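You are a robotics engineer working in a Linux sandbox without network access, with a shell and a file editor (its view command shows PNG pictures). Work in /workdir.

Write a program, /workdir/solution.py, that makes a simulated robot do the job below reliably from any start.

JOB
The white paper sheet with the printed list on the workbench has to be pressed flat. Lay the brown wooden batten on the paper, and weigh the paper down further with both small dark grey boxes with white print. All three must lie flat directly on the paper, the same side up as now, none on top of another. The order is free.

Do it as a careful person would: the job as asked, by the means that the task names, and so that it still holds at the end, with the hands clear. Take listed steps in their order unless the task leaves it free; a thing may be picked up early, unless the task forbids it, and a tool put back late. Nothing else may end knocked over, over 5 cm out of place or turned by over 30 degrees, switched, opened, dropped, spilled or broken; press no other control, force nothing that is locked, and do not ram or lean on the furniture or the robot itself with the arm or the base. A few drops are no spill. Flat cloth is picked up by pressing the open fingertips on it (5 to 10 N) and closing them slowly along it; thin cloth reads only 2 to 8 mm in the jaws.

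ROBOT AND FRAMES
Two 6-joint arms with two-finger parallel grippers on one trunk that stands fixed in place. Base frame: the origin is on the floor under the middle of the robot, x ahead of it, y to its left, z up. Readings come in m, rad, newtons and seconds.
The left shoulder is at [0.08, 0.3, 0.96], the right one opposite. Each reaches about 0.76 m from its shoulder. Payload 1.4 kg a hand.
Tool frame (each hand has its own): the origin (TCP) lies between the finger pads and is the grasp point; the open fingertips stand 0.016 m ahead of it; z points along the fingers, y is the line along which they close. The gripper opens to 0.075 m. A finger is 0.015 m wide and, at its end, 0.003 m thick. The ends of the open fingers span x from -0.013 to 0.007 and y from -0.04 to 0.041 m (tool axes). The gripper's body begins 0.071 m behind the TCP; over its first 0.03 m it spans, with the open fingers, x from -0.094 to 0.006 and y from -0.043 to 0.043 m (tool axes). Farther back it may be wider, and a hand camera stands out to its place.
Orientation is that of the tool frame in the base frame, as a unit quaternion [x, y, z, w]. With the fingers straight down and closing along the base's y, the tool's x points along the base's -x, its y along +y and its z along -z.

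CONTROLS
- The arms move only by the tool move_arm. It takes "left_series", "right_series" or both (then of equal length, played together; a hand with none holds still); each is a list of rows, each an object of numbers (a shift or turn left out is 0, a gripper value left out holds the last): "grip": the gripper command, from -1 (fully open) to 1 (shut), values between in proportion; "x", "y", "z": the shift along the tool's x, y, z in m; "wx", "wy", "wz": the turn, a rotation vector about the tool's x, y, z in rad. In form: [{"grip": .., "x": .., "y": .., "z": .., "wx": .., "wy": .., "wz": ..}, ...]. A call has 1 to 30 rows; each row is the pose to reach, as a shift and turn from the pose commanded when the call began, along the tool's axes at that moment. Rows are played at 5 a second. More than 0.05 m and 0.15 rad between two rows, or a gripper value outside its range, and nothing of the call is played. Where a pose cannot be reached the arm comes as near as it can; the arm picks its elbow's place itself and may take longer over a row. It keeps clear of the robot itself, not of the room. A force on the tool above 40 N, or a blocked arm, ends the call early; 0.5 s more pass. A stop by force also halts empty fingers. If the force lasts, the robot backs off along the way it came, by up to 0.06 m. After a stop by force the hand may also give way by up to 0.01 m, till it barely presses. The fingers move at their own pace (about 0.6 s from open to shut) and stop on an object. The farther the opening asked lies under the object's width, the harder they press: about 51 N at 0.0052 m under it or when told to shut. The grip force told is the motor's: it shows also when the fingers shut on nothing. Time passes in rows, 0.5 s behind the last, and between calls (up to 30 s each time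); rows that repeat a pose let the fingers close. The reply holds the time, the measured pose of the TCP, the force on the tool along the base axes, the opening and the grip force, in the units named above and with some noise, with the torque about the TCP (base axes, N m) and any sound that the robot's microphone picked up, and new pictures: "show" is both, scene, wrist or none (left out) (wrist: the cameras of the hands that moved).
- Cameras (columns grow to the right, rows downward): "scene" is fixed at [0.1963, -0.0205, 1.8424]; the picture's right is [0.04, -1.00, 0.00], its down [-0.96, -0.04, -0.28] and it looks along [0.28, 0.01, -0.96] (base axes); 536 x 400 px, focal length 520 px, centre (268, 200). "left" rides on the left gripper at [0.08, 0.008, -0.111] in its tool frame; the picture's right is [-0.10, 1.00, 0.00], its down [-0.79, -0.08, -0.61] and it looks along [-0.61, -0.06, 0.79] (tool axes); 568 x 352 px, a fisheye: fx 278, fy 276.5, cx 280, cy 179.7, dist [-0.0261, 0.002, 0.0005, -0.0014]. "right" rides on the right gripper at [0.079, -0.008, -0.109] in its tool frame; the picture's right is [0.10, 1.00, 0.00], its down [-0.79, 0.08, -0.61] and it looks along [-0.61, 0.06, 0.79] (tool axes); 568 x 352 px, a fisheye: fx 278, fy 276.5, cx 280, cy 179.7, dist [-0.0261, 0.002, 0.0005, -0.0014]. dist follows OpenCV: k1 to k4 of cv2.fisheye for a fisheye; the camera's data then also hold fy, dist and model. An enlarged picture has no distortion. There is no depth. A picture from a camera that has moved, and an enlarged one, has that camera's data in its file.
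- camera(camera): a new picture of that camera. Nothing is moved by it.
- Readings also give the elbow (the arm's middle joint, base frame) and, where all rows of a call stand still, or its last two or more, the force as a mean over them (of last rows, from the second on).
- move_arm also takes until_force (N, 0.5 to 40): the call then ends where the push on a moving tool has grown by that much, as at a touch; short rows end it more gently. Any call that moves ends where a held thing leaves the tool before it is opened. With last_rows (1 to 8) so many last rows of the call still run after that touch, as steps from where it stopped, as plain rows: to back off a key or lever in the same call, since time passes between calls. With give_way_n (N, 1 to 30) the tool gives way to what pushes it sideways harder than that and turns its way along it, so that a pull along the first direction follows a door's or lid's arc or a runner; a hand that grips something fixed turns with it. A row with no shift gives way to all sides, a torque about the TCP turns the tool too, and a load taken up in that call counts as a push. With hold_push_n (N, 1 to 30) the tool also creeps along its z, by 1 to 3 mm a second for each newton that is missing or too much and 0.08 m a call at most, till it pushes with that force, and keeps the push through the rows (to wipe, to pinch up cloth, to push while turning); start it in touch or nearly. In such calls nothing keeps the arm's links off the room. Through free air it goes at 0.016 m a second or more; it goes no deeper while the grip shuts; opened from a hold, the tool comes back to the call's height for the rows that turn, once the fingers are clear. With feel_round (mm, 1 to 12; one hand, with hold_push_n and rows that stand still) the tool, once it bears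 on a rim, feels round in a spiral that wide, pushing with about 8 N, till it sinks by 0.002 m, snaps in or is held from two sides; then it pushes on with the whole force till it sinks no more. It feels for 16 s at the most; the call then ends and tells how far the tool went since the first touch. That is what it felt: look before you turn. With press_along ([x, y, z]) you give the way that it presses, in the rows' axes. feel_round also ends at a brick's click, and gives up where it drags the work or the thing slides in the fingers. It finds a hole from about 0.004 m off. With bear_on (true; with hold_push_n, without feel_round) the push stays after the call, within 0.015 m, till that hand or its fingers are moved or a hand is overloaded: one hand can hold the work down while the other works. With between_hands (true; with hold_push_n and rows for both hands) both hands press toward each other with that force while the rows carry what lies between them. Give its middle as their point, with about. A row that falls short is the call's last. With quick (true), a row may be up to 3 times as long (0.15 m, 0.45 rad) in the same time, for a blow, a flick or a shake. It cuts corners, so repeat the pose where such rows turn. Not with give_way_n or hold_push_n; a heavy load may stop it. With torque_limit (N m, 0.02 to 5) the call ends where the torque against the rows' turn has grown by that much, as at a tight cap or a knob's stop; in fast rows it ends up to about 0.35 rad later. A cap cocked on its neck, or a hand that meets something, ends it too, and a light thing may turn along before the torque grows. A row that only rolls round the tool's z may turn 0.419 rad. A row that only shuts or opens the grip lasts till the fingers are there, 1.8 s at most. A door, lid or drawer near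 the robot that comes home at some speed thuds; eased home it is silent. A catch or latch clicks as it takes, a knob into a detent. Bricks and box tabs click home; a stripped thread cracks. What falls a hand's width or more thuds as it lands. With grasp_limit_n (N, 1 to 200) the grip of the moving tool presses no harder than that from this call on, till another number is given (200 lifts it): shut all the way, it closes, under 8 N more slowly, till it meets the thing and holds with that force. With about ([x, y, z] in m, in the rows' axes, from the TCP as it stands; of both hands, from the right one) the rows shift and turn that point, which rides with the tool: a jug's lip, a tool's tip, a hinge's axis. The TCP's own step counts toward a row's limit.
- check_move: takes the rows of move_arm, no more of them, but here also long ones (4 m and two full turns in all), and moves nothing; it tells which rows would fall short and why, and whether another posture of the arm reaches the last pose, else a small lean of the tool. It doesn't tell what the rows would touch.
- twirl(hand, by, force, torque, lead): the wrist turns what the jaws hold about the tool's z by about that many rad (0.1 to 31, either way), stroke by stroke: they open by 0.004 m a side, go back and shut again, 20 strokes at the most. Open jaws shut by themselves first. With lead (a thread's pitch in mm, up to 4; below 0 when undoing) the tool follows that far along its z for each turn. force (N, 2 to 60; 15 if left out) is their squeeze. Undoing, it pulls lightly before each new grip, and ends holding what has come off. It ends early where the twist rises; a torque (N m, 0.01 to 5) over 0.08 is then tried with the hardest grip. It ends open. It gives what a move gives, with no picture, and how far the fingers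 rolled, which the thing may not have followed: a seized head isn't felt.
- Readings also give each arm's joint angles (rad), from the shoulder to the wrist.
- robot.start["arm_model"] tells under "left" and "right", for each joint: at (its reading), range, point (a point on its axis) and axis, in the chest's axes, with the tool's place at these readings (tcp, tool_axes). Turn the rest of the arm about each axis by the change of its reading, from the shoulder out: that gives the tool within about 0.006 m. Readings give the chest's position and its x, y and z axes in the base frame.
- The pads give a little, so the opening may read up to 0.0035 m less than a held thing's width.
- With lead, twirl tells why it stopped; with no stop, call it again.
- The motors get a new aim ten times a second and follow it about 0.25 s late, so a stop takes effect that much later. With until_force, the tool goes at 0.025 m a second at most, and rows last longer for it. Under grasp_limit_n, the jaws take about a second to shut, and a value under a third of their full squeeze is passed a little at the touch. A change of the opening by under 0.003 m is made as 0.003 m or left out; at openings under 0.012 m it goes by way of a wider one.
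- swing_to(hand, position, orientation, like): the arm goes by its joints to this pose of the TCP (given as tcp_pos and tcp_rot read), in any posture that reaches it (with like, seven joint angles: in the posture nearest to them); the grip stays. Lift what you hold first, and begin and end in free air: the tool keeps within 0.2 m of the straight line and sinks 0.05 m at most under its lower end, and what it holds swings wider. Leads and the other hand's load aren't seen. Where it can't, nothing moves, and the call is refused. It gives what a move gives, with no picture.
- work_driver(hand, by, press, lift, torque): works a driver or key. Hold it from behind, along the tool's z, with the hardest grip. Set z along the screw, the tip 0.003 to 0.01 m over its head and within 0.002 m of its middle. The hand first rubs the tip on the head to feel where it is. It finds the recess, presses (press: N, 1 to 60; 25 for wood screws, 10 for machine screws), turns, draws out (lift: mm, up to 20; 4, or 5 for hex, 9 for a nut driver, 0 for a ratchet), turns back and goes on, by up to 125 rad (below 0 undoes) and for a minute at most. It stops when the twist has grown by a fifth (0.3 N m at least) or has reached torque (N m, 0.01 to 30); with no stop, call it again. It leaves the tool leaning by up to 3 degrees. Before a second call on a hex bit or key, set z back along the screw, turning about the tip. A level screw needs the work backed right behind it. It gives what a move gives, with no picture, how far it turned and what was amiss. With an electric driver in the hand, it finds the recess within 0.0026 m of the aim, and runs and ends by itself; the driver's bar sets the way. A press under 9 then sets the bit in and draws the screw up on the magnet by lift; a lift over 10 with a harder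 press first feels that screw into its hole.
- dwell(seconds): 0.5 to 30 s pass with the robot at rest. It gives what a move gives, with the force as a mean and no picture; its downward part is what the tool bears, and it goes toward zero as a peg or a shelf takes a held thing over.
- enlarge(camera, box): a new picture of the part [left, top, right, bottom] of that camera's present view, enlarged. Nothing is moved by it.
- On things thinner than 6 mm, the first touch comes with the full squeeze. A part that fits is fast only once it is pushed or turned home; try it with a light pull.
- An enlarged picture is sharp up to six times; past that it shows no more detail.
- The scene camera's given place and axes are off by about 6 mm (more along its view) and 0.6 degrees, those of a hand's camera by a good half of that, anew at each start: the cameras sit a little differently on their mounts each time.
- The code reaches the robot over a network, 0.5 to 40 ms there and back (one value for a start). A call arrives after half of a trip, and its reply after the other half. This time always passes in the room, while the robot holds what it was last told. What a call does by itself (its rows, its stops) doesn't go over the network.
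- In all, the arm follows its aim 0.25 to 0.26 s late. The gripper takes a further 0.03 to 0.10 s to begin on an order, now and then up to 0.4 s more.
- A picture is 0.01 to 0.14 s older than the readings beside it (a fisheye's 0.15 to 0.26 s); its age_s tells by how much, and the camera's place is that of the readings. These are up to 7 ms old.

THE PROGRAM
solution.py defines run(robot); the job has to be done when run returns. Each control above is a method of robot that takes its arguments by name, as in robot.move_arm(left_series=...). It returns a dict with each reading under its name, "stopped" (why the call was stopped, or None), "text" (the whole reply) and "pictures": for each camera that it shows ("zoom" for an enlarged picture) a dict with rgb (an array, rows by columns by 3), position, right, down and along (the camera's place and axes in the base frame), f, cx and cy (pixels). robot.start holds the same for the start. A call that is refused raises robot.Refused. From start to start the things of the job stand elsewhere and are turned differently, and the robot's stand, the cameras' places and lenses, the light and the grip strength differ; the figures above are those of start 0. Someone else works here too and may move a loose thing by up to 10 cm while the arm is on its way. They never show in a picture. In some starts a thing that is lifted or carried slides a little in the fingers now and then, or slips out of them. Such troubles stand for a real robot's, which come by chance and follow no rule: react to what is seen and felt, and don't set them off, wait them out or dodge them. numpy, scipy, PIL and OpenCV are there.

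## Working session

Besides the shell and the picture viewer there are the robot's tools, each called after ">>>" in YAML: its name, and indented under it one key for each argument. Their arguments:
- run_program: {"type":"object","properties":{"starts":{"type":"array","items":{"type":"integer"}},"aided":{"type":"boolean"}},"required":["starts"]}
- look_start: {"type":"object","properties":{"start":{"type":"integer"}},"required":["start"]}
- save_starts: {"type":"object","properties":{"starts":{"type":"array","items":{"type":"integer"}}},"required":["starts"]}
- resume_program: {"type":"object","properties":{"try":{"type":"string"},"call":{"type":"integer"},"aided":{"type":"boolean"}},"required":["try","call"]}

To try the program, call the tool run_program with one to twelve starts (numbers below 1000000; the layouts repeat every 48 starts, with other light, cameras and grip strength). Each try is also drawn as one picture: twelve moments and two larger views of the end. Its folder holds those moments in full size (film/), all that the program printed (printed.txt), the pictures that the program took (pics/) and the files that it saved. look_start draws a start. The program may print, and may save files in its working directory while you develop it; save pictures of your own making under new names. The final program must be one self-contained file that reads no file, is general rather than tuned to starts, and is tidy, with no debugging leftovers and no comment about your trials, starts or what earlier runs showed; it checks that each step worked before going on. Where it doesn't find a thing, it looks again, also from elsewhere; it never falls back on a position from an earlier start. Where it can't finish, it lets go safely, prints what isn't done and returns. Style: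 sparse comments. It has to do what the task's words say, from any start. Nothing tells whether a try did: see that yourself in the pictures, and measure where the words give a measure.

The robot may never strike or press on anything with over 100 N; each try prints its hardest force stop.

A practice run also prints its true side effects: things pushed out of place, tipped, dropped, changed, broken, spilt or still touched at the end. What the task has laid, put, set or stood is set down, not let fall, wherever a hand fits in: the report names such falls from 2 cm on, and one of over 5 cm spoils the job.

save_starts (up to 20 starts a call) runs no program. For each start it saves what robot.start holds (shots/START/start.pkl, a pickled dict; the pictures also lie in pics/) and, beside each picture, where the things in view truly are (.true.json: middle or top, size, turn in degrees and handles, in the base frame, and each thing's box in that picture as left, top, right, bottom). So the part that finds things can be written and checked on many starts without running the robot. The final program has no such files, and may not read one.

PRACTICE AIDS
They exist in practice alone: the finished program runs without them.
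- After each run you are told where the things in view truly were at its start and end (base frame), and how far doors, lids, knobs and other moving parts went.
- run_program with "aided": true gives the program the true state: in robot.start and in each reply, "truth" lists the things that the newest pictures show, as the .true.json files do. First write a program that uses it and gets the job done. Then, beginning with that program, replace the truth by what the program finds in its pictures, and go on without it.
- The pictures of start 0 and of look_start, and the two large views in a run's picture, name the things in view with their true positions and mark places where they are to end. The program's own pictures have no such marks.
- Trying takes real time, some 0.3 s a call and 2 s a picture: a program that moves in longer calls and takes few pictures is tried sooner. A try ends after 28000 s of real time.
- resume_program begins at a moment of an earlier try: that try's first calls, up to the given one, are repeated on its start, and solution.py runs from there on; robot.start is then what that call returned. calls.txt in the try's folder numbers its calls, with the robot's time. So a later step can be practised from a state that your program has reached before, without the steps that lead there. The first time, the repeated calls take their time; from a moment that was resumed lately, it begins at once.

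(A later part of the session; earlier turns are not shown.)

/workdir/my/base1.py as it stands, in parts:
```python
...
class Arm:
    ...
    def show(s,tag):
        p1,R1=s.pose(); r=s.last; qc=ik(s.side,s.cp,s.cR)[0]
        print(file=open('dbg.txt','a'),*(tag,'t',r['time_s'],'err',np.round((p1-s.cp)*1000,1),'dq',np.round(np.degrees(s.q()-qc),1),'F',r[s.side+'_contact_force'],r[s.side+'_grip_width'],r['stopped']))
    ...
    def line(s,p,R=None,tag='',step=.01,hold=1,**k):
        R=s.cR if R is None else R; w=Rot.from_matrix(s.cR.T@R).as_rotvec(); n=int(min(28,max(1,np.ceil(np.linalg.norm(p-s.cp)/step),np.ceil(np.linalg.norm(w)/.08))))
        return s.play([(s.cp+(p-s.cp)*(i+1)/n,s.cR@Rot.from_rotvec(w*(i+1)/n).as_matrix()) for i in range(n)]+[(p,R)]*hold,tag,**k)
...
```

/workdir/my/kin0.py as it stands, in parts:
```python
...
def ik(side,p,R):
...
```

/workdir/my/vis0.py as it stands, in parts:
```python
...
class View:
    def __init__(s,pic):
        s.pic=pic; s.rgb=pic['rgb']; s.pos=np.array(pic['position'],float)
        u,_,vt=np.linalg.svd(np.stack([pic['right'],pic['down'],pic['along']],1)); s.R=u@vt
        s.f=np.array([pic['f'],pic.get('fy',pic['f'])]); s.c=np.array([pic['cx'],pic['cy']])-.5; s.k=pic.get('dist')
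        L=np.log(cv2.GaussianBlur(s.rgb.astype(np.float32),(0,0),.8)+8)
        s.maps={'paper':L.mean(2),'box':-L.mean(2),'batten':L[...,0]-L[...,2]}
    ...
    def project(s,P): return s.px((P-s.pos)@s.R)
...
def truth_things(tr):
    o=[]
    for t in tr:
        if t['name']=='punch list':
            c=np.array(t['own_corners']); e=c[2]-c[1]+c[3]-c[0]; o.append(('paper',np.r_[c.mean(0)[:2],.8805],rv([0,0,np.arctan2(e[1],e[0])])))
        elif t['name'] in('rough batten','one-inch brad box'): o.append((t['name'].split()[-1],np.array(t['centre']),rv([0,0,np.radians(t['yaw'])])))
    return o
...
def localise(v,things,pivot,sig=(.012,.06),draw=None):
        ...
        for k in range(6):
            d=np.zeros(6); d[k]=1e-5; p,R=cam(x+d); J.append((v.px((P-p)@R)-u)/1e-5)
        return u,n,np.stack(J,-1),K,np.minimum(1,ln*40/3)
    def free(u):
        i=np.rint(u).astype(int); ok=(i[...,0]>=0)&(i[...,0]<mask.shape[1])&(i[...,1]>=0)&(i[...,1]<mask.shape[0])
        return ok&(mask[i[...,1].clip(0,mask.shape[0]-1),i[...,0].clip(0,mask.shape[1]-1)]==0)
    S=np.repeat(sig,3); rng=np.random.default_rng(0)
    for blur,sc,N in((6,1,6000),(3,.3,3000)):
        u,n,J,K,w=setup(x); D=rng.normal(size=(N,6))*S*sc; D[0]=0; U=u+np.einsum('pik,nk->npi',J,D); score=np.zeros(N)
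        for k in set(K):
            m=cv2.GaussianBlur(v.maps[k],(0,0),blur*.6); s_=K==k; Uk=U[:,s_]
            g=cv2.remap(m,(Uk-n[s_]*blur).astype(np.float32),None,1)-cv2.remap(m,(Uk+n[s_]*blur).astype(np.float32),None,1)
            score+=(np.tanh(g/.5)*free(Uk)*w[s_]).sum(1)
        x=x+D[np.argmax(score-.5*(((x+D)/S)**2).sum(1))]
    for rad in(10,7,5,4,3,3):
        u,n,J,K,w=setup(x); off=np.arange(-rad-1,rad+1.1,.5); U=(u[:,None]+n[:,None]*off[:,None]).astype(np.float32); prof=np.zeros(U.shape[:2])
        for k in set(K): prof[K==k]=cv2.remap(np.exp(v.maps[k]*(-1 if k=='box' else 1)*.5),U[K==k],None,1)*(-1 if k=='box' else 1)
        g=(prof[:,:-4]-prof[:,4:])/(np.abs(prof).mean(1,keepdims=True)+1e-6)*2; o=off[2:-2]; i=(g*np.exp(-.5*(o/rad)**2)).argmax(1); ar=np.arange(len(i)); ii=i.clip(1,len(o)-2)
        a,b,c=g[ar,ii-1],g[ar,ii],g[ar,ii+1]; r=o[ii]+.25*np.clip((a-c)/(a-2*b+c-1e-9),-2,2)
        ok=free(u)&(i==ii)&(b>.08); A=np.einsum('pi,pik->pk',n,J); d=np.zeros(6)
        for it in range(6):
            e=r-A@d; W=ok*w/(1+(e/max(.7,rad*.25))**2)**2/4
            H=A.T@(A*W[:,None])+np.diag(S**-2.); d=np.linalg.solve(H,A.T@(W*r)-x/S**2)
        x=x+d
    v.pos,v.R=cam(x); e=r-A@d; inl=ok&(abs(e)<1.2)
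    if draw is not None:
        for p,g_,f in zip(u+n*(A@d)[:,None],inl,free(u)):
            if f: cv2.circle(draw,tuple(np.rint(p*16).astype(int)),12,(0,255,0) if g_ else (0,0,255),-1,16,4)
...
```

View /workdir/my/t.png

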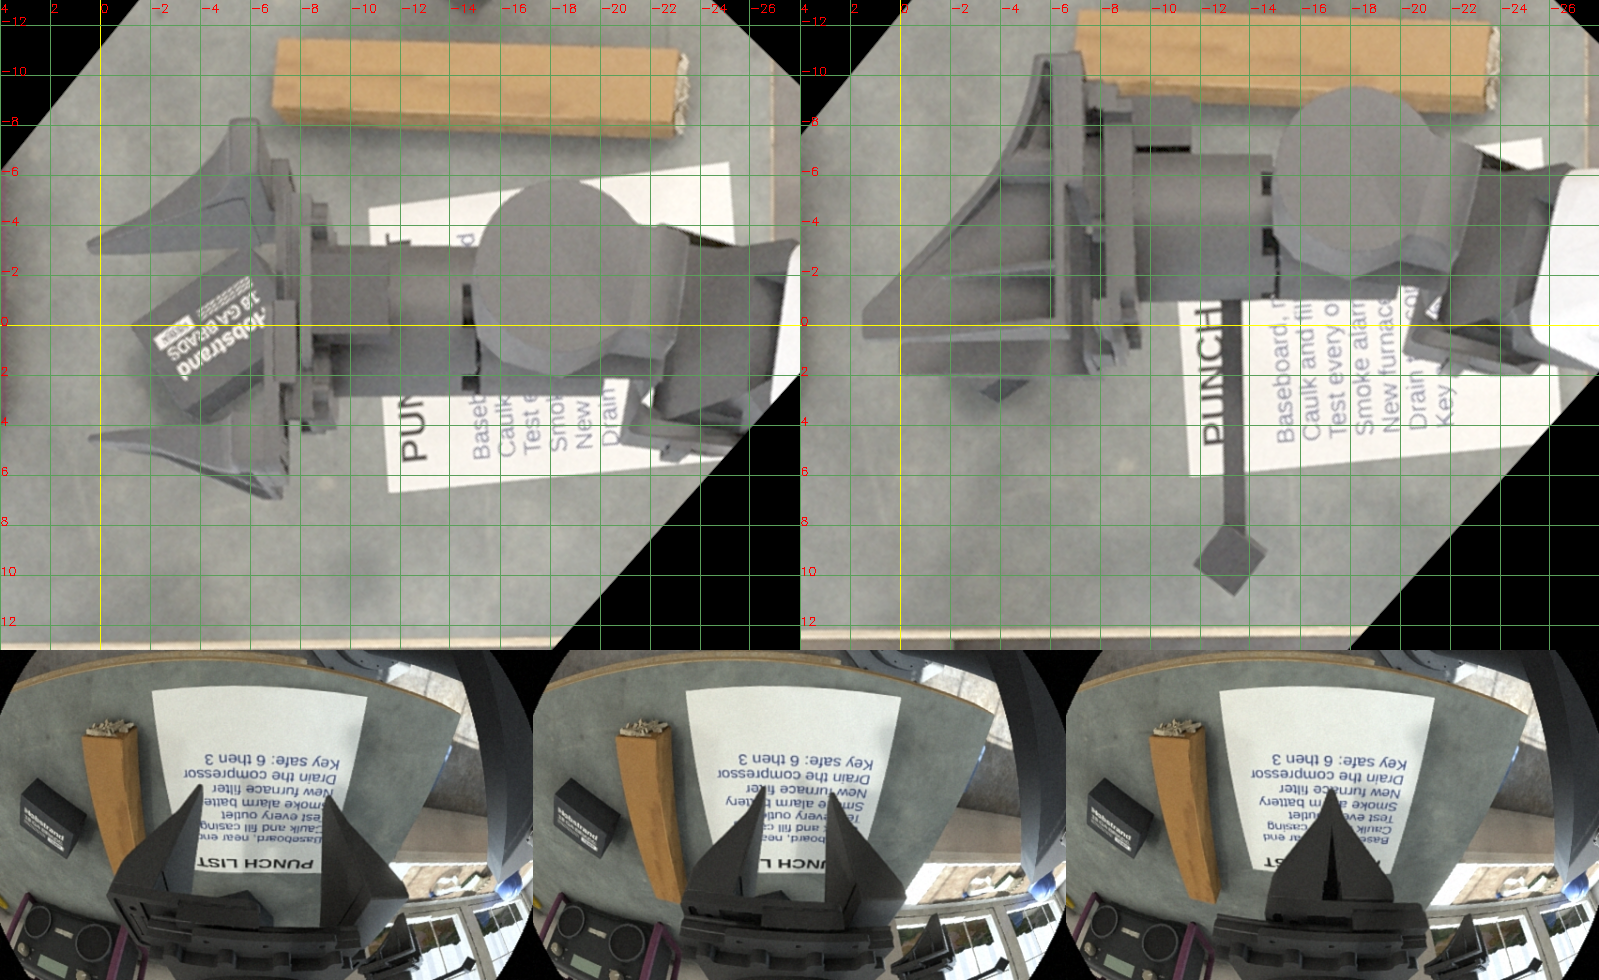

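```bash
cd /workdir/my; cat > fing.py <<'E'
from base1 import *
import cv2
L=pickle.load(open('../runs/008_start0/log.pkl','rb'))
for tag,side,r in L:
    if tag!='fing': continue
    v=vis0.View(r['pictures']['right']); p=np.array(r['right_tcp_pos']); R=Rot.from_quat(r['right_tcp_rot']).as_matrix(); w=r['right_grip_width']
    g=cv2.GaussianBlur(v.rgb.astype(np.float32).mean(2),(0,0),.6); print('w',w,'mount',np.round(R.T@(v.pos-p),4))
    ys=np.arange(-.09,.09,.0001)
    for z in(.018,.016,.014,.012,.008,.002,-.005,-.012,-.02,-.028,-.036):
        P=np.stack([0*ys+.006,ys,0*ys+z],-1); pr=cv2.remap(g,v.project(P@R.T+p).astype(np.float32)[None],None,1)[0]
        d=np.abs(np.diff((pr<115)*1)); e=ys[1:][d>0]; e=e[(abs(e)>w/2-.02)&(abs(e)<w/2+.025)]
        print('  z',z,np.round(e*1000,1))
ms=[]
for s in range(60):
    d=pickle.load(open(f'../shots/{s}/start.pkl','rb'))
    for side in('left','right'):
        v=vis0.View(d['pictures'][side]); p=np.array(d[side+'_tcp_pos']); R=Rot.from_quat(d[side+'_tcp_rot']).as_matrix()
        ms.append(np.r_[R.T@(v.pos-p),R.T@v.R[:,2],v.f[0]])
ms=np.array(ms); print(ms[::2].mean(0).round(4),ms[::2].std(0).round(4),ms.min(0).round(3),ms.max(0).round(3))
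for f in('005_start0','005_start2'):
  for side_ in('right','left'):
    X=[];M=[];prev=None
    for tag,side,r in pickle.load(open(f'../runs/{f}/log.pkl','rb')):
        if side!=side_ or tag not in('look',): continue
        qm=ik(side,np.array(r[side+'_tcp_pos']),Rot.from_quat(r[side+'_tcp_rot']).as_matrix())[0]; qc=ik(side,*r['cmd'])[0]
        if prev is not None: X.append(qc-qm); M.append(np.tanh((qc-prev)/.02))
        prev=qm
    X=np.degrees(X);M=np.array(M); o=[np.polyfit(M[:,k],X[:,k],1) for k in range(6)]
    print(f,side_,'d',np.round([a[0] for a in o],2),'bias',np.round([a[1] for a in o],2),'res',np.round([np.std(X[:,k]-np.polyval(o[k],M[:,k])) for k in range(6)],2))
E
python3 fing.py
```

```text
w 0.0749 mount [ 0.0784 -0.0077 -0.1088]
  z 0.018 [-58.  50.]
  z 0.016 [-57.2  35.3  35.4  49.1]
  z 0.014 [-56.3  48.2]
  z 0.012 [-55.4  36.5  37.9  47.5]
  z 0.008 [-53.7 -36.2 -32.6  34.   38.4  45.7]
  z 0.002 [-51.  -37.3 -31.3  31.2  39.4  43.1]
  z -0.005 [-47.9 -38.8 -30.   29.7]
  z -0.012 [-44.9 -40.2 -29.2  18.7  19.   28.1]
  z -0.02 [-28.   18.7  18.8  20.3  21.   26.5]
  z -0.028 [-27.3  25. ]
  z -0.036 [-26.6  23.6  59.5]
w 0.038 mount [ 0.0785 -0.0075 -0.1088]
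  z 0.018 []
  z 0.016 [35.8 36.7]
  z 0.014 [33.  33.4]
  z 0.012 [1.1 1.4 3.6 4.  5.4 6.  8.4 8.7]
  z 0.008 [-19.2 -16.3 -12.6 -12.4  17.7  21.4]
  z 0.002 [-20.4 -15.9  16.5  22.7  43.8]
  z -0.005 [-21.7 -15.4  15.2  23.8  40.8]
  z -0.012 [-23.  -15.1   7.9   8.7  11.7  11.8  13.4  25.3  37.9]
  z -0.02 [-41.1 -26.4 -14.6   7.3   7.8   9.4   9.5  13.1  28.3  34.5]
  z -0.028 [-37.6 -29.6 -14.4   3.    4.    6.1   6.3  11.3  11.9  12.2]
  z -0.036 [-14.4  11.6]
w 0.0 mount [ 0.0788 -0.0075 -0.1086]
  z 0.018 []
  z 0.016 []
  z 0.014 [14.3 14.5 24.7]
  z 0.012 [0.7 1.8]
  z 0.008 [-12.1 -12.   -1.1   3.4  18.   18.6]
  z 0.002 [-2.1  4. ]
  z -0.005 [-13.1 -12.9  -3.4   5.6]
  z -0.012 [-5.3  6.8  8.5  8.8 15.4 16.2]
  z -0.02 [-7.8 10.1 13.8 14.8 21.  21.2]
  z -0.028 [-11.3  13.4  14.6  15. ]
  z -0.036 [-14.8  16.5]
[  0.0804   0.008   -0.1107  -0.6093  -0.0596   0.7907 278.    ] [0.0007 0.0008 0.0004 0.0009 0.0011 0.0007 0.    ] [  0.078  -0.009  -0.111  -0.612  -0.062   0.789 278.   ] [  0.083   0.009  -0.108  -0.607   0.063   0.792 278.   ]
005_start0 right d [0.16 0.54 0.16 0.37 0.27 0.26] bias [ 0.   -0.17  0.2  -0.04  0.04 -0.04] res [0.08 0.24 0.46 0.27 0.14 0.17]
005_start0 left d [0.21 0.76 0.37 0.31 0.38 0.4 ] bias [ 0.04  0.02 -0.23  0.13  0.04  0.1 ] res [0.13 0.19 0.34 0.17 0.18 0.14]
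005_start2 right d [0.2  0.59 0.32 0.29 0.38 0.39] bias [-0.    0.01 -0.18  0.05 -0.   -0.06] res [0.08 0.28 0.58 0.4  0.11 0.18]
005_start2 left d [0.12 0.75 0.42 0.36 0.28 0.2 ] bias [ 0.01 -0.06 -0.01  0.    0.01  0.01] res [0.11 0.3  0.6  0.33 0.1  0.15]
```

```bash
mkdir -p /workdir/src; cd /workdir/src; cat > a_geom.py <<'E'
"""Weigh the paper down with the batten and both boxes.

The scene camera finds the things, the hand cameras correct the arms' readings,
and a small planner picks arm, grasp and place. What no level grasp reaches is
first drawn nearer with the fingertips or handed on by way of the bench.
"""
import itertools
from collections import namedtuple

import cv2
import numpy as np
from scipy.spatial.transform import Rotation

BENCH_Z = 0.88
HALF = {"paper": np.array([0.100, 0.080, 0.0005]),
        "batten": np.array([0.110, 0.019, 0.015]),
        "box": np.array([0.040, 0.029, 0.017])}
UP = np.array([0.0, 0.0, 1.0])


# ---------------------------------------------------------------- poses

def pose_of(position=(0, 0, 0), rotation=np.eye(3)):
    position, rotation = np.asarray(position, float), np.asarray(rotation)
    pose = np.zeros(np.broadcast_shapes(position.shape[:-1], rotation.shape[:-2]) + (4, 4))
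    pose[..., :3, :3], pose[..., :3, 3], pose[..., 3, 3] = rotation, position, 1
    return pose


def about(axis, angle):
    """Pose of a turn about the x, y or z axis (0, 1, 2)."""
    angle = np.asarray(angle, float)
    pose = pose_of(np.zeros(angle.shape + (3,)))
    i, j = (axis + 1) % 3, (axis + 2) % 3
    pose[..., i, i] = pose[..., j, j] = np.cos(angle)
    pose[..., j, i], pose[..., i, j] = np.sin(angle), -np.sin(angle)
    return pose


def apply(pose, points):
    return points @ np.swapaxes(pose[..., :3, :3], -1, -2) + pose[..., None, :3, 3]


def inverse(pose):
    return np.linalg.inv(pose)


def shifted(pose, shift):
    return pose_of(shift) @ pose


def nudged(pose, step):
    """The pose shifted by step[:3] and turned about its own origin by step[3:], in the outer axes."""
    return pose_of(pose[:3, 3] + step[:3], Rotation.from_rotvec(step[3:]).as_matrix() @ pose[:3, :3])


def step_between(start, end):
    turn = Rotation.from_matrix(end[:3, :3] @ start[:3, :3].T).as_rotvec()
    return np.r_[end[:3, 3] - start[:3, 3], turn]


def lying(kind, x, y, yaw):
    return pose_of(np.stack(np.broadcast_arrays(x, y, BENCH_Z + HALF[kind][2]), -1)) @ about(2, yaw)


def slid(pose, step):
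    return nudged(pose, np.array([step[0], step[1], 0, 0, 0, step[2]]))


def yaw_of(pose):
    return np.arctan2(pose[..., 1, 0], pose[..., 0, 0])


def distance_to(kind, pose, points):
    """Signed distance of points from a thing's surface."""
    beyond = np.abs(apply(inverse(pose), points)) - HALF[kind]
    return np.linalg.norm(np.maximum(beyond, 0), axis=-1) + np.minimum(beyond.max(-1), 0)


Thing = namedtuple("Thing", "kind pose")


E
cat > b_vision.py <<'E'
# ---------------------------------------------------------------- pictures

# Colour mixes that are higher on a thing than around it.
CONTRAST = {"paper": (0.33, 0.33, 0.33), "batten": (1.0, 0.0, -1.0),
            "box": (-0.33, -0.33, -0.33), "fingers": (-0.33, -0.33, -0.33)}
# The open finger's outline as the hand camera sees it: along the inner edge to the tip, then back outside.
FINGER_OUTLINE = np.array([[-0.0167, 0.0375, 0.0178], [-0.0084, 0.0375, 0.0239], [-0.0005, 0.0382, 0.0210],
                           [0.0010, 0.0400, 0.0160], [0.0010, 0.0425, 0.0020], [0.0010, 0.0440, -0.0050]])
CELL = 0.0025
MAP_ORIGIN = np.array([0.15, -0.60])
MAP_SHAPE = (380, 480)


class View:
    def __init__(self, picture, pose=None):
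        self.rgb = picture["rgb"].astype(np.float32)
        self.focal = np.array([picture["f"], picture.get("fy", picture["f"])])
        self.centre = np.array([picture["cx"], picture["cy"]]) - 0.5
        self.dist = picture.get("dist")
        axes = np.column_stack([picture["right"], picture["down"], picture["along"]])
        self.pose = pose_of(picture["position"], Rotation.from_matrix(axes).as_matrix()) if pose is None else pose
        self.usable = np.zeros(self.rgb.shape[:2], np.uint8)
        self.usable[3:-3, 3:-3] = 1
        if self.dist is not None:
            rows, columns = np.indices(self.usable.shape)
            self.usable[np.hypot(columns - self.centre[0], rows - self.centre[1]) > self.focal[0]] = 0

    def pixels(self, points):
        """Where points given in the camera's frame show."""
        if self.dist is None:
            return points[..., :2] / points[..., 2:] * self.focal + self.centre
        radius = np.hypot(points[..., 0], points[..., 1]) + 1e-12
        angle = np.minimum(np.arctan2(radius, points[..., 2]), 1.4)
        bent = angle * np.polyval([*self.dist[::-1], 1], angle ** 2)
        return points[..., :2] * (bent / radius)[..., None] * self.focal + self.centre

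    def project(self, points):
        return self.pixels(apply(inverse(self.pose), points))

    def ignore(self, points, border=6):
        """Leaves out the hull of these points (camera frame)."""
        hull = cv2.convexHull(np.rint(self.pixels(points)).astype(np.int32))
        cv2.fillConvexPoly(self.usable, hull, 0)
        cv2.polylines(self.usable, [hull], True, 0, 2 * border)

    def from_above(self, height):
        """The picture laid on the bench's map at this height over the bench, and where it has content."""
        cells = np.moveaxis(np.indices(MAP_SHAPE), 0, -1) * CELL + MAP_ORIGIN
        pixels = self.project(np.dstack([cells, np.full(MAP_SHAPE, BENCH_Z + height)]))
        return sample(self.rgb, pixels), sample(self.usable, pixels) > 0


def sample(image, pixels):
    return cv2.remap(image, pixels.astype(np.float32), None, cv2.INTER_LINEAR)


def blurred(image, sigma):
    return cv2.GaussianBlur(image, (0, 0), sigma)


def outline(kind, eye):
    """Points on a shape's silhouette seen from eye, with tangents that have the shape on their right."""
    if kind == "fingers":
        corners = [FINGER_OUTLINE[::-1], FINGER_OUTLINE * (1, -1, 1)]
        edges = [edge for line in corners for edge in zip(line, line[1:])]
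        spacing, trim = 0.001, 0.0005
    else:
        half, edges = HALF[kind], []
        for along in range(2 if kind == "paper" else 3):
            i, j = (along + 1) % 3, (along + 2) % 3
            for si, sj in itertools.product((-1, 1), repeat=2):
                if (si * eye[i] > half[i]) != (sj * eye[j] > half[j]):
                    middle = si * half[i] * np.eye(3)[i] + sj * half[j] * np.eye(3)[j]
                    reach = half[along] * np.eye(3)[along]
                    reach *= np.sign(np.cross(middle - eye, reach) @ middle) or 1
                    edges.append((middle - reach, middle + reach))
        spacing, trim = 0.003, 0.003
    points, tangents = [np.zeros((0, 3))], [np.zeros((0, 3))]
    for start, end in edges:
        length = np.linalg.norm(end - start)
        places = np.linspace(trim, length - trim, int(length / spacing))
        points.append(start + np.outer(places / length, end - start))
        tangents.append(np.tile((end - start) * spacing / length, (len(places), 1)))
    return np.vstack(points), np.vstack(tangents)


def hidden_by(kind, pose, points):
    """Which points a thing hides; all in the camera's frame."""
    eye = inverse(pose)[:3, 3]
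    rays = points @ pose[:3, :3] + 1e-12
    first, second = (-HALF[kind] - 0.002 - eye) / rays, (HALF[kind] + 0.002 - eye) / rays
    enter, leave = np.minimum(first, second).max(1), np.maximum(first, second).min(1)
    return (enter < leave) & (enter < 1) & (leave > 0)


Fit = namedtuple("Fit", "x cov matched seen")


class EdgeFit:
    """Lays shapes on a picture's edges. poses(x) gives the shapes in the camera's frame; x ~ N(0, cov)."""

    def __init__(self, view, kinds, poses, cov):
        self.view, self.kinds, self.poses, self.cov = view, kinds, poses, cov
        self.prior = np.linalg.inv(cov)
        self.rgb = blurred(view.rgb, 0.7)

    def edge_points(self, x):
        poses, found = self.poses(x), []
        for index, (kind, pose) in enumerate(zip(self.kinds, poses)):
            points, tangents = outline(kind, inverse(pose)[:3, 3])
            shown = np.ones(len(points), bool)
            for other, other_kind in enumerate(self.kinds):
                if other != index and other_kind in ("box", "batten"):
                    shown &= ~hidden_by(other_kind, poses[other], apply(pose, points))
            found.append((points[shown], tangents[shown], np.full(shown.sum(), index)))
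        points, tangents, self.owner = map(np.concatenate, zip(*found))

        def pixels(poses, points):
            return self.view.pixels(apply(poses[self.owner], points[:, None])[:, 0])

        self.at = pixels(poses, points)
        along = pixels(poses, points + tangents) - self.at
        length = np.linalg.norm(along, axis=1) + 1e-9
        self.outward = along[:, ::-1] * (-1, 1) / length[:, None]
        self.weight = np.minimum(length / 3, 1)
        self.mix = np.array([CONTRAST[kind] for kind in self.kinds])[self.owner]
        self.motion = np.stack([(pixels(self.poses(x + dx), points) - self.at) / 1e-5
                                for dx in np.eye(len(x)) * 1e-5], -1)

    def contrast(self, rgb, at, reach):
        inner, outer = sample(rgb, at - self.outward * reach), sample(rgb, at + self.outward * reach)
        step = ((inner - outer) * self.mix).sum(-1) / ((inner + outer).mean(-1) / 2 + 10)
        return step * sample(self.view.usable, at)

    def search(self, x, blur, spread):
        self.edge_points(x)
        steps = np.random.default_rng(0).multivariate_normal(0 * x, self.cov * spread ** 2, 3000)
        steps[0] = 0
        at = self.at + np.einsum("pik,nk->npi", self.motion, steps)
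        score = np.tanh(self.contrast(blurred(self.rgb, 0.6 * blur), at, blur) / 0.4) @ self.weight
        tried = x + steps
        return tried[np.argmax(score - 0.5 * ((tried @ self.prior) * tried).sum(1))]

    def refine(self, x, radius):
        self.edge_points(x)
        offsets = np.arange(-radius, radius + 0.1, 0.5)
        steps = self.contrast(self.rgb, self.at + offsets[:, None, None] * self.outward, 1.0)
        peak = (steps * np.exp(-0.5 * (offsets[:, None] / radius) ** 2)).argmax(0)
        inner = peak.clip(1, len(offsets) - 2)
        before, top, after = (steps[inner + k, np.arange(len(peak))] for k in (-1, 0, 1))
        miss = offsets[inner] + 0.25 * np.clip((before - after) / (before - 2 * top + after - 1e-9), -2, 2)
        seen = self.weight * sample(self.view.usable, self.at[None])[0]
        good = seen * ((peak == inner) & (top > 0.08))
        slope = np.einsum("pi,pik->pk", self.outward, self.motion)
        dx = 0 * x
        for _ in range(6):
            weight = good / (1 + ((miss - slope @ dx) / max(0.8, radius / 3)) ** 2) ** 2 / 4
            information = slope.T @ (slope * weight[:, None]) + self.prior
            dx = np.linalg.solve(information, slope.T @ (weight * miss) - self.prior @ x)
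        matched = good * (np.abs(miss - slope @ dx) < 1.5)
        return Fit(x + dx, np.linalg.inv(information),
                   *(np.bincount(self.owner, part, len(self.kinds)) for part in (matched, seen)))

    def run(self, blurs=(3,)):
        x = np.zeros(len(self.cov))
        for level, blur in enumerate(blurs):
            x = self.search(x, blur, 0.4 ** level)
        for radius in (8, 6, 4, 3, 3):
            fit = self.refine(x, radius)
            x = fit.x
        return fit


def spread(*sigmas):
    return np.diag(np.square(np.concatenate([np.atleast_1d(sigma) for sigma in sigmas])))


def likely_places(view, kind, count):
    """The poses at which the picture, seen from above, looks most like this kind of thing."""
    rgb, shown = view.from_above(2 * HALF[kind][2])
    log = np.log(rgb + 10)
    log -= np.median(log[shown], axis=0)
    light = log.mean(2)
    if kind == "paper":
        like = np.clip(light / 0.5, 0, 1) - np.clip(log[..., 0] - log[..., 2] - 0.3, 0, 1)
    elif kind == "batten":
        like = np.clip(np.minimum(log[..., 0] - log[..., 1], log[..., 1] - log[..., 2]) / 0.25, 0, 1)
    else:
        body = cv2.morphologyEx(light, cv2.MORPH_OPEN, np.ones((5, 5)))
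        like = np.clip(-body / 0.4, 0, 1)
        printed = blurred(np.clip(light - body, 0, 1) * like * shown, 4)
    like = np.where(shown, like, 0).astype(np.float32)
    half = HALF[kind][:2] / CELL
    span = int(np.hypot(*half)) + 9
    cells = np.moveaxis(np.mgrid[-span:span + 1, -span:span + 1], 0, -1)
    yaws, scores = np.radians(np.arange(0, 180, 6)), []
    for yaw in yaws:
        beyond = (np.abs(cells @ about(2, yaw)[:2, :2]) - half).max(-1)
        inside, around = (beyond < 0) & (beyond > -10), (beyond > 1) & (beyond < 8)
        scores.append(cv2.filter2D(like, -1, inside / inside.sum() - around / around.sum()))
    best = np.max(scores, axis=0)
    if kind == "box":
        best *= np.clip(printed / 0.15, 0, 1)
    places = []
    for _ in range(count):
        i, j = np.unravel_index(best.argmax(), best.shape)
        if best[i, j] < 0.15:
            break
        places.append(lying(kind, *(MAP_ORIGIN + CELL * np.array([i, j])), yaws[np.argmax([s[i, j] for s in scores])]))
        cv2.circle(best, (int(j), int(i)), 18, 0, -1)
    return places


def fit_lying(view, thing, others=(), leeway=1.0):
    """Fits one thing on the bench; gives it back with the share of its outline that was found."""
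    to_camera = inverse(view.pose)

    def poses(x):
        return to_camera @ np.array([slid(thing.pose, x), *(other.pose for other in others)])

    turn = 0.006 / HALF[thing.kind][0]
    fit = EdgeFit(view, [thing.kind, *(other.kind for other in others)], poses,
                  spread(0.005, 0.005, turn) * leeway ** 2).run((2,))
    return Thing(thing.kind, slid(thing.pose, fit.x)), fit.matched[0] / (fit.seen[0] + 5)


E
cat > /workdir/my/t_det.py <<'E'
import pickle,json,sys,time
exec(open('/workdir/src/a_geom.py').read()+open('/workdir/src/b_vision.py').read())
import vis0
np.set_printoptions(suppress=True,linewidth=200,precision=2)
def truth(s): return [Thing(k,pose_of(c,R)) for k,c,R in vis0.truth_things(json.load(open(f'/workdir/shots/{s}/pics/000_scene.true.json'))['things'])]
if __name__=='__main__':
  good={k:[] for k in HALF};bad={k:[] for k in HALF};t0=time.time()
  for s in map(int,sys.argv[1:]):
    v=View(pickle.load(open(f'/workdir/shots/{s}/start.pkl','rb'))['pictures']['scene']); T=truth(s)
    for kind,n in(('batten',3),('box',5),('paper',3)):
        hit=0
        for rank,p in enumerate(likely_places(v,kind,n)):
            th,sh=fit_lying(v,Thing(kind,p))
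            d=[(np.linalg.norm((t.pose-th.pose)[:2,3]),abs((np.degrees(yaw_of(t.pose)-yaw_of(th.pose))+90)%180-90)) for t in T if t.kind==kind]; d=min(d)
            if d[0]<.035 and d[1]<5: good[kind].append((sh,s,rank,d[0]*1000,d[1])); hit+=1
            else: bad[kind].append((sh,s,rank,d[0]*1000))
        if hit!=(2 if kind=='box' else 1): print('start',s,kind,'hits',hit)
  for k in HALF:
    g=np.array(sorted(good[k])); print(k,'good low',g[:5,:3].tolist().__repr__()[:0],g[:5,:3].ravel(),'max rank',g[:,2].max(),'err',g[:,3].mean(),g[:,3].max(),g[:,4].max()); print('   bad high',np.array(sorted(bad[k])[-5:]).ravel())
  print(time.time()-t0)
E
cd /workdir/my; python3 t_det.py $(seq 0 59)
```

```text
start 0 box hits 0
start 1 box hits 0
start 2 box hits 0
start 3 box hits 1
start 4 batten hits 2
start 4 box hits 1
start 4 paper hits 2
start 5 box hits 0
start 5 paper hits 2
start 6 box hits 0
start 7 box hits 0
start 8 box hits 0
start 9 box hits 0
start 10 box hits 1
start 11 box hits 0
start 12 box hits 0
start 13 box hits 0
start 14 box hits 0
start 15 box hits 0
start 16 box hits 0
start 17 box hits 0
start 18 box hits 0
start 19 box hits 1
start 20 box hits 0
start 21 box hits 1
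start 22 box hits 0
start 23 box hits 1
start 24 batten hits 2
start 24 box hits 0
start 25 box hits 0
start 26 box hits 0
start 27 box hits 0
start 28 box hits 0
start 29 box hits 0
start 30 box hits 0
start 32 box hits 0
start 33 box hits 0
start 34 box hits 0
start 35 box hits 0
start 36 box hits 0
start 37 box hits 1
start 38 box hits 0
start 39 batten hits 2
start 39 box hits 1
start 40 box hits 0
start 41 batten hits 2
start 41 box hits 0
start 42 box hits 0
start 43 batten hits 2
start 43 box hits 0
start 44 batten hits 2
start 44 box hits 0
start 45 box hits 0
start 46 box hits 0
start 47 box hits 0
start 48 box hits 1
start 49 box hits 0
start 50 batten hits 2
start 50 box hits 0
start 51 batten hits 2
start 51 box hits 0
start 52 box hits 0
start 53 box hits 0
start 54 box hits 0
start 55 box hits 1
start 56 box hits 1
start 57 batten hits 2
start 57 box hits 0
start 58 box hits 1
start 59 box hits 0
paper good low  [ 0.43  5.    1.    0.43  4.    1.    0.65 58.    0.    0.75  9.    0.    0.75 11.    0.  ] max rank 1.0 err 10.468880221249949 34.65316132707934 1.144800737100212
   bad high [  0.54   4.     2.    71.25   0.56  42.     2.   606.92   0.56  25.     2.    49.92   0.56  43.     2.    36.02   0.57  34.     2.    46.53]
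batten good low  [ 0.55 51.    2.    0.57 44.    1.    0.62 12.    0.    0.63 57.    1.    0.64 24.    1.  ] max rank 2.0 err 12.685672736975437 34.63417641235372 1.46163548065104
   bad high [ 0.68 11.    1.   47.51  0.68 56.    2.   48.77  0.69 52.    1.   35.77  0.69 39.    1.   59.32  0.71 50.    1.   58.28]
box good low  [ 0.32  4.    0.    0.39 56.    0.    0.47 19.    0.    0.51 58.    1.    0.52 48.    1.  ] max rank 3.0 err 15.269994386414442 32.8939420527218 4.085129709211856
   bad high [  0.56  14.     2.    19.58   0.57   2.     1.   244.34   0.58  10.     0.   283.23   0.6   50.     1.   221.1    0.69  23.     4.     3.64]
72.86213707923889
```

```bash
cd /workdir/my; cat > t_v.py <<'E'
from t_det import *
rows=[]
for s in(0,8,45):
    v=View(pickle.load(open(f'/workdir/shots/{s}/start.pkl','rb'))['pictures']['scene'])
    rgb,shown=v.from_above(.034); log=np.log(rgb+10); log-=np.median(log[shown],0); light=log.mean(2)
    body=cv2.morphologyEx(light,cv2.MORPH_OPEN,np.ones((5,5)))
    g=lambda a:np.dstack([np.clip(a*255,0,255)]*3)
    b=blurred(log,2)
    rows.append(np.hstack([rgb[...,::-1],g(.5+body/1.5),g(.5+(b[...,1]-(b[...,0]+b[...,2])/2)*5)]))
cv2.imwrite('t.png',np.vstack(rows).astype(np.uint8))
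E
python3 t_v.py
```

```text
(no output)
```

View /workdir/my/t.png

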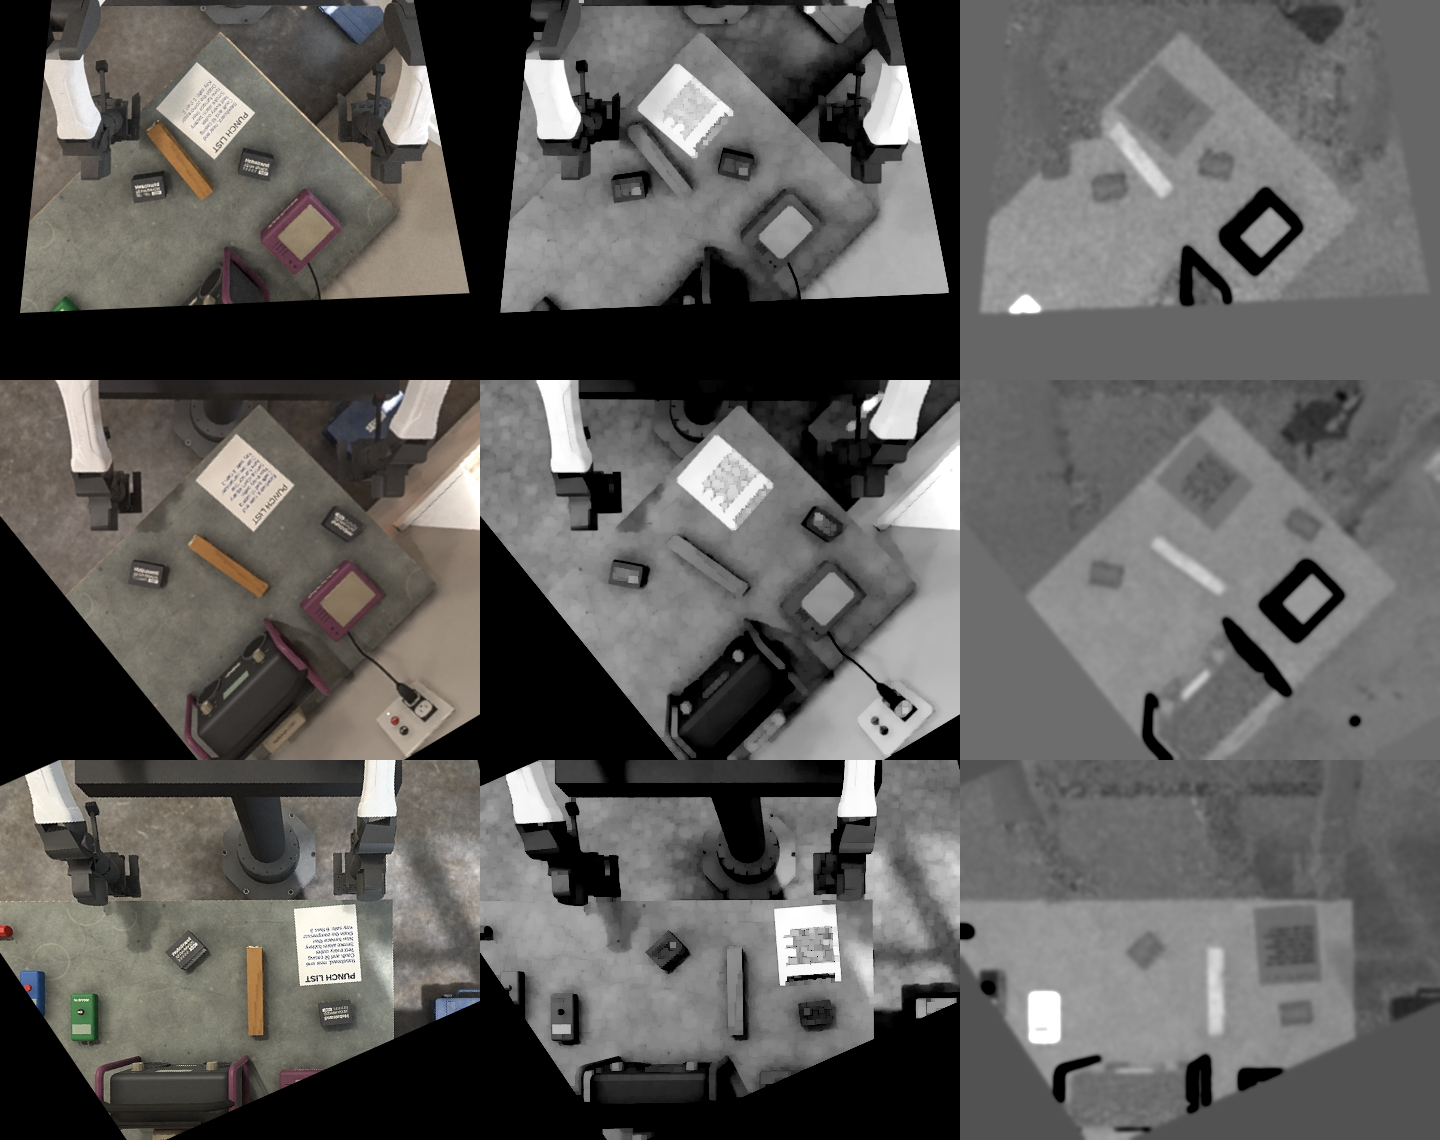

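```bash
cd /workdir/src; python3 - <<'E'
s=open('b_vision.py').read()
a=s.index('def likely_places'); b=s.index('def fit_lying')
s=s[:a]+'''def cells_of(points):
    return ((points[..., :2] - MAP_ORIGIN) / CELL)[..., ::-1]


def fill_hull(mask, cells, value=1):
    cv2.fillConvexPoly(mask, cv2.convexHull(np.rint(cells).astype(np.int32)), value)


def disc(radius):
    return cv2.getStructuringElement(cv2.MORPH_ELLIPSE, (2 * radius + 1,) * 2)


def corners_of(thing):
    return apply(thing.pose, HALF[thing.kind] * np.array(list(itertools.product((-1, 1), repeat=3))))


class Bench:
    """The bench top in a scene picture: its extent, its colour and what else stands on it."""
    CLUTTER_HEIGHT = 0.05

    def __init__(self, view):
        self.view = view
        rgb, shown = view.from_above(0)
        log = blurred(np.log(rgb + 10), 2)
        green, warm = log @ (-0.5, 1, -0.5), log @ (1, 0, -1)
        low, high = np.percentile(green[shown], (15, 90))
        level = np.uint8(np.clip((green - low) / (high - low), 0, 1) * 255)
        bare = shown & (level > cv2.threshold(level[shown], 0, 1, cv2.THRESH_OTSU)[0])
        bare &= (np.abs(warm - np.median(warm[bare])) < 0.15) & (green < high + 0.1)
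        self.bare = cv2.morphologyEx(np.uint8(bare), cv2.MORPH_OPEN, disc(3))
        self.colour = np.median(log[self.bare > 0], axis=0)
        _, labels, stats, _ = cv2.connectedComponentsWithStats(self.bare)
        self.top = np.zeros(MAP_SHAPE, np.uint8)
        fill_hull(self.top, cv2.findNonZero(np.uint8(labels == 1 + stats[1:, cv2.CC_STAT_AREA].argmax())))

    def map_clutter(self, things):
        eye, clutter = self.view.pose[:3, 3], np.zeros(MAP_SHAPE, np.uint8)
        unknown = self.top & (1 - self.bare)
        for thing in things:
            corners = corners_of(thing)
            cells = cells_of(eye + (corners - eye) * (BENCH_Z - eye[2]) / (corners[:, 2:] - eye[2]))
            shadow = np.zeros(MAP_SHAPE, np.uint8)
            fill_hull(shadow, cells)
            unknown[cv2.dilate(shadow, disc(2)) > 0] = 0
            fill_hull(self.top, np.vstack([cv2.findNonZero(self.top)[:, 0], cells_of(corners.mean(0, keepdims=True))]))
        unknown = cv2.morphologyEx(unknown, cv2.MORPH_OPEN, disc(3))
        for contour in cv2.findContours(unknown, cv2.RETR_EXTERNAL, cv2.CHAIN_APPROX_SIMPLE)[0]:
            if cv2.contourArea(contour) * CELL ** 2 > 0.002:
                cv2.drawContours(clutter, [contour], 0, 1, -1)
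        shrink = 1 - self.CLUTTER_HEIGHT / (eye[2] - BENCH_Z)
        raised = cv2.warpAffine(clutter, cv2.getRotationMatrix2D(tuple(cells_of(eye)), 0, shrink), MAP_SHAPE[::-1])
        self.to_clutter = cv2.distanceTransform(1 - (clutter & raised), cv2.DIST_L2, 5) * CELL
        self.to_edge = cv2.distanceTransform(self.top, cv2.DIST_L2, 5) * CELL

    @staticmethod
    def look_up(distances, points):
        cells = np.rint(cells_of(points)).astype(int)
        return distances[cells[..., 1].clip(0, MAP_SHAPE[0] - 1), cells[..., 0].clip(0, MAP_SHAPE[1] - 1)]

    def inside(self, points):
        return self.look_up(self.to_edge, points)

    def clear_of_clutter(self, points):
        above = points[..., 2] - BENCH_Z - self.CLUTTER_HEIGHT
        return np.hypot(self.look_up(self.to_clutter, points), np.maximum(above, 0))


def likely_places(view, bench, kind, count):
    """The poses at which the picture, seen from above, looks most like this kind of thing."""
    rgb, shown = view.from_above(2 * HALF[kind][2])
    log = np.float32(np.log(rgb + 10) - bench.colour)
    light = log.mean(2)
    if kind == "paper":
        like = np.clip(light / 0.4, 0, 1) - np.clip(log[..., 0] - log[..., 2] - 0.3, 0, 1)
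    elif kind == "batten":
        like = np.clip(np.minimum(log[..., 0] - log[..., 1], log[..., 1] - log[..., 2]) / 0.25, 0, 1)
    else:
        body = cv2.morphologyEx(light, cv2.MORPH_OPEN, disc(6))
        like = np.clip(-body / 0.35, 0, 1)
        printed = blurred(np.clip(light - body - 0.2, 0, 1) * like * shown, 5)
    like = np.where(shown, like, 0).astype(np.float32)
    half = HALF[kind][:2] / CELL
    span = int(np.hypot(*half)) + 12
    cells = np.moveaxis(np.mgrid[-span:span + 1, -span:span + 1], 0, -1)
    yaws, scores = np.radians(np.arange(0, 180, 6)), []
    for yaw in yaws:
        beyond = (np.abs(cells @ about(2, yaw)[:2, :2]) - half).max(-1)
        inside, around = (beyond < 0) & (beyond > -10), (beyond > 1) & (beyond < 8)
        scores.append(cv2.filter2D(like, -1, inside / inside.sum() - around / around.sum()))
    best = np.max(scores, axis=0) * cv2.dilate(bench.top, disc(30))
    if kind == "box":
        best *= np.clip(printed / 0.15, 0, 1)
    places = []
    for _ in range(count):
        i, j = np.unravel_index(best.argmax(), best.shape)
        if best[i, j] < 0.15:
            break
        places.append(lying(kind, *(MAP_ORIGIN + CELL * np.array([i, j])), yaws[np.argmax([s[i, j] for s in scores])]))
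        DBG.append(best[i, j])
        cv2.circle(best, (int(j), int(i)), 18, 0, -1)
    return places


DBG=[]
'''+s[b:]
open('b_vision.py','w').write(s)
E
cat > /workdir/my/t_det.py <<'E'
import pickle,json,sys,time
exec(open('/workdir/src/a_geom.py').read()+open('/workdir/src/b_vision.py').read())
import vis0
np.set_printoptions(suppress=True,linewidth=200,precision=2)
def truth(s): return [Thing(k,pose_of(c,R)) for k,c,R in vis0.truth_things(json.load(open(f'/workdir/shots/{s}/pics/000_scene.true.json'))['things'])]
if __name__=='__main__':
  good={k:[] for k in HALF};bad={k:[] for k in HALF};t0=time.time();ims=[];miss=[]
  for s in map(int,sys.argv[1:]):
    v=View(pickle.load(open(f'/workdir/shots/{s}/start.pkl','rb'))['pictures']['scene']); T=truth(s); B=Bench(v); found=[]
    for kind,n,want in(('batten',1,1),('box',4,2),('paper',1,1)):
        hit=0; DBG.clear()
        for rank,p in enumerate(likely_places(v,B,kind,n)):
            th,sh=fit_lying(v,Thing(kind,p))
            d=[(np.linalg.norm((t.pose-th.pose)[:2,3]),abs((np.degrees(yaw_of(t.pose)-yaw_of(th.pose))+90)%180-90)) for t in T if t.kind==kind]; d=min(d)
            if d[0]<.035 and d[1]<5: good[kind].append((sh,DBG[rank],s,rank,d[0]*1000,d[1])); hit+=1; found.append(th)
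            else: bad[kind].append((sh,DBG[rank],s,rank,d[0]*1000))
        if hit!=want: miss.append((s,kind,hit))
    B.map_clutter(found); im=np.uint8(v.from_above(0)[0][...,::-1]).copy()
    for m,c in((B.top,(0,255,0)),(np.uint8(B.to_clutter==0),(0,0,255))): cv2.drawContours(im,cv2.findContours(m,cv2.RETR_LIST,1)[0],-1,c,2)
    cv2.putText(im,str(s),(5,30),0,1,(0,255,255),2); ims.append(cv2.resize(im,None,fx=.5,fy=.5,interpolation=3))
  print(miss)
  for k in HALF:
    g=np.array(sorted(good[k])); print(k,'good low',g[:5,:3].ravel(),'minscore',g[:,1].min(),'max rank',g[:,3].max(),'err',g[:,4].mean(),g[:,4].max(),g[:,5].max()); print('   bad high',np.array(sorted(bad[k])[-5:]).ravel())
  print(time.time()-t0); ims=ims[:42]
  while len(ims)%7: ims.append(ims[0]*0)
  cv2.imwrite('t.png',np.vstack([np.hstack(ims[i:i+7]) for i in range(0,len(ims),7)]))
E
cd /workdir/my; python3 t_det.py $(seq 0 59)
```

```text
[(0, 'box', 0), (1, 'box', 0), (2, 'box', 0), (3, 'box', 1), (4, 'box', 0), (5, 'box', 1), (6, 'box', 0), (7, 'box', 0), (8, 'box', 0), (9, 'box', 1), (10, 'box', 0), (11, 'box', 0), (12, 'box', 1), (13, 'box', 1), (14, 'box', 1), (15, 'box', 0), (16, 'box', 0), (17, 'box', 1), (18, 'box', 0), (19, 'box', 0), (20, 'box', 0), (21, 'box', 1), (22, 'box', 0), (23, 'box', 1), (24, 'box', 0), (25, 'box', 0), (26, 'box', 0), (27, 'box', 1), (28, 'box', 1), (29, 'box', 0), (30, 'box', 0), (32, 'box', 1), (33, 'box', 0), (34, 'box', 0), (35, 'box', 0), (36, 'box', 0), (37, 'box', 1), (38, 'box', 0), (39, 'box', 0), (40, 'box', 1), (41, 'box', 0), (42, 'box', 0), (43, 'box', 1), (44, 'box', 1), (45, 'box', 0), (46, 'box', 0), (47, 'box', 0), (48, 'box', 1), (49, 'box', 0), (50, 'box', 1), (51, 'box', 0), (52, 'box', 0), (53, 'box', 1), (54, 'box', 0), (55, 'box', 0), (56,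 'box', 1), (57, 'box', 1), (58, 'box', 1), (59, 'box', 0)]
paper good low [ 0.65  0.8  58.    0.75  0.87 11.    0.75  0.85  9.    0.76  0.87  4.    0.78  0.78 24.  ] minscore 0.7097915410995483 max rank 0.0 err 9.696158212011596 21.23235597441322 0.9114337479518468
   bad high []
batten good low [ 0.62  0.86 12.    0.8   0.84 42.    0.82  0.86 23.    0.82  0.83 30.    0.84  0.77 16.  ] minscore 0.7268860340118408 max rank 0.0 err 9.96024047453601 19.180140847780837 1.46163548065104
   bad high []
box good low [ 0.39  0.57 56.    0.41  0.52 57.    0.47  0.63 40.    0.49  0.7   9.    0.5   0.64 58.  ] minscore 0.3603612184524536 max rank 3.0 err 13.43922638440327 28.11095667098862 4.031104400747552
   bad high [  0.56   0.39   4.     3.     3.55   0.58   0.63  30.     0.    11.4    0.58   0.43  20.     2.   246.99   0.59   0.49  50.     1.   220.83   0.63   0.59  24.     1.   182.64]
58.993093490600586
```

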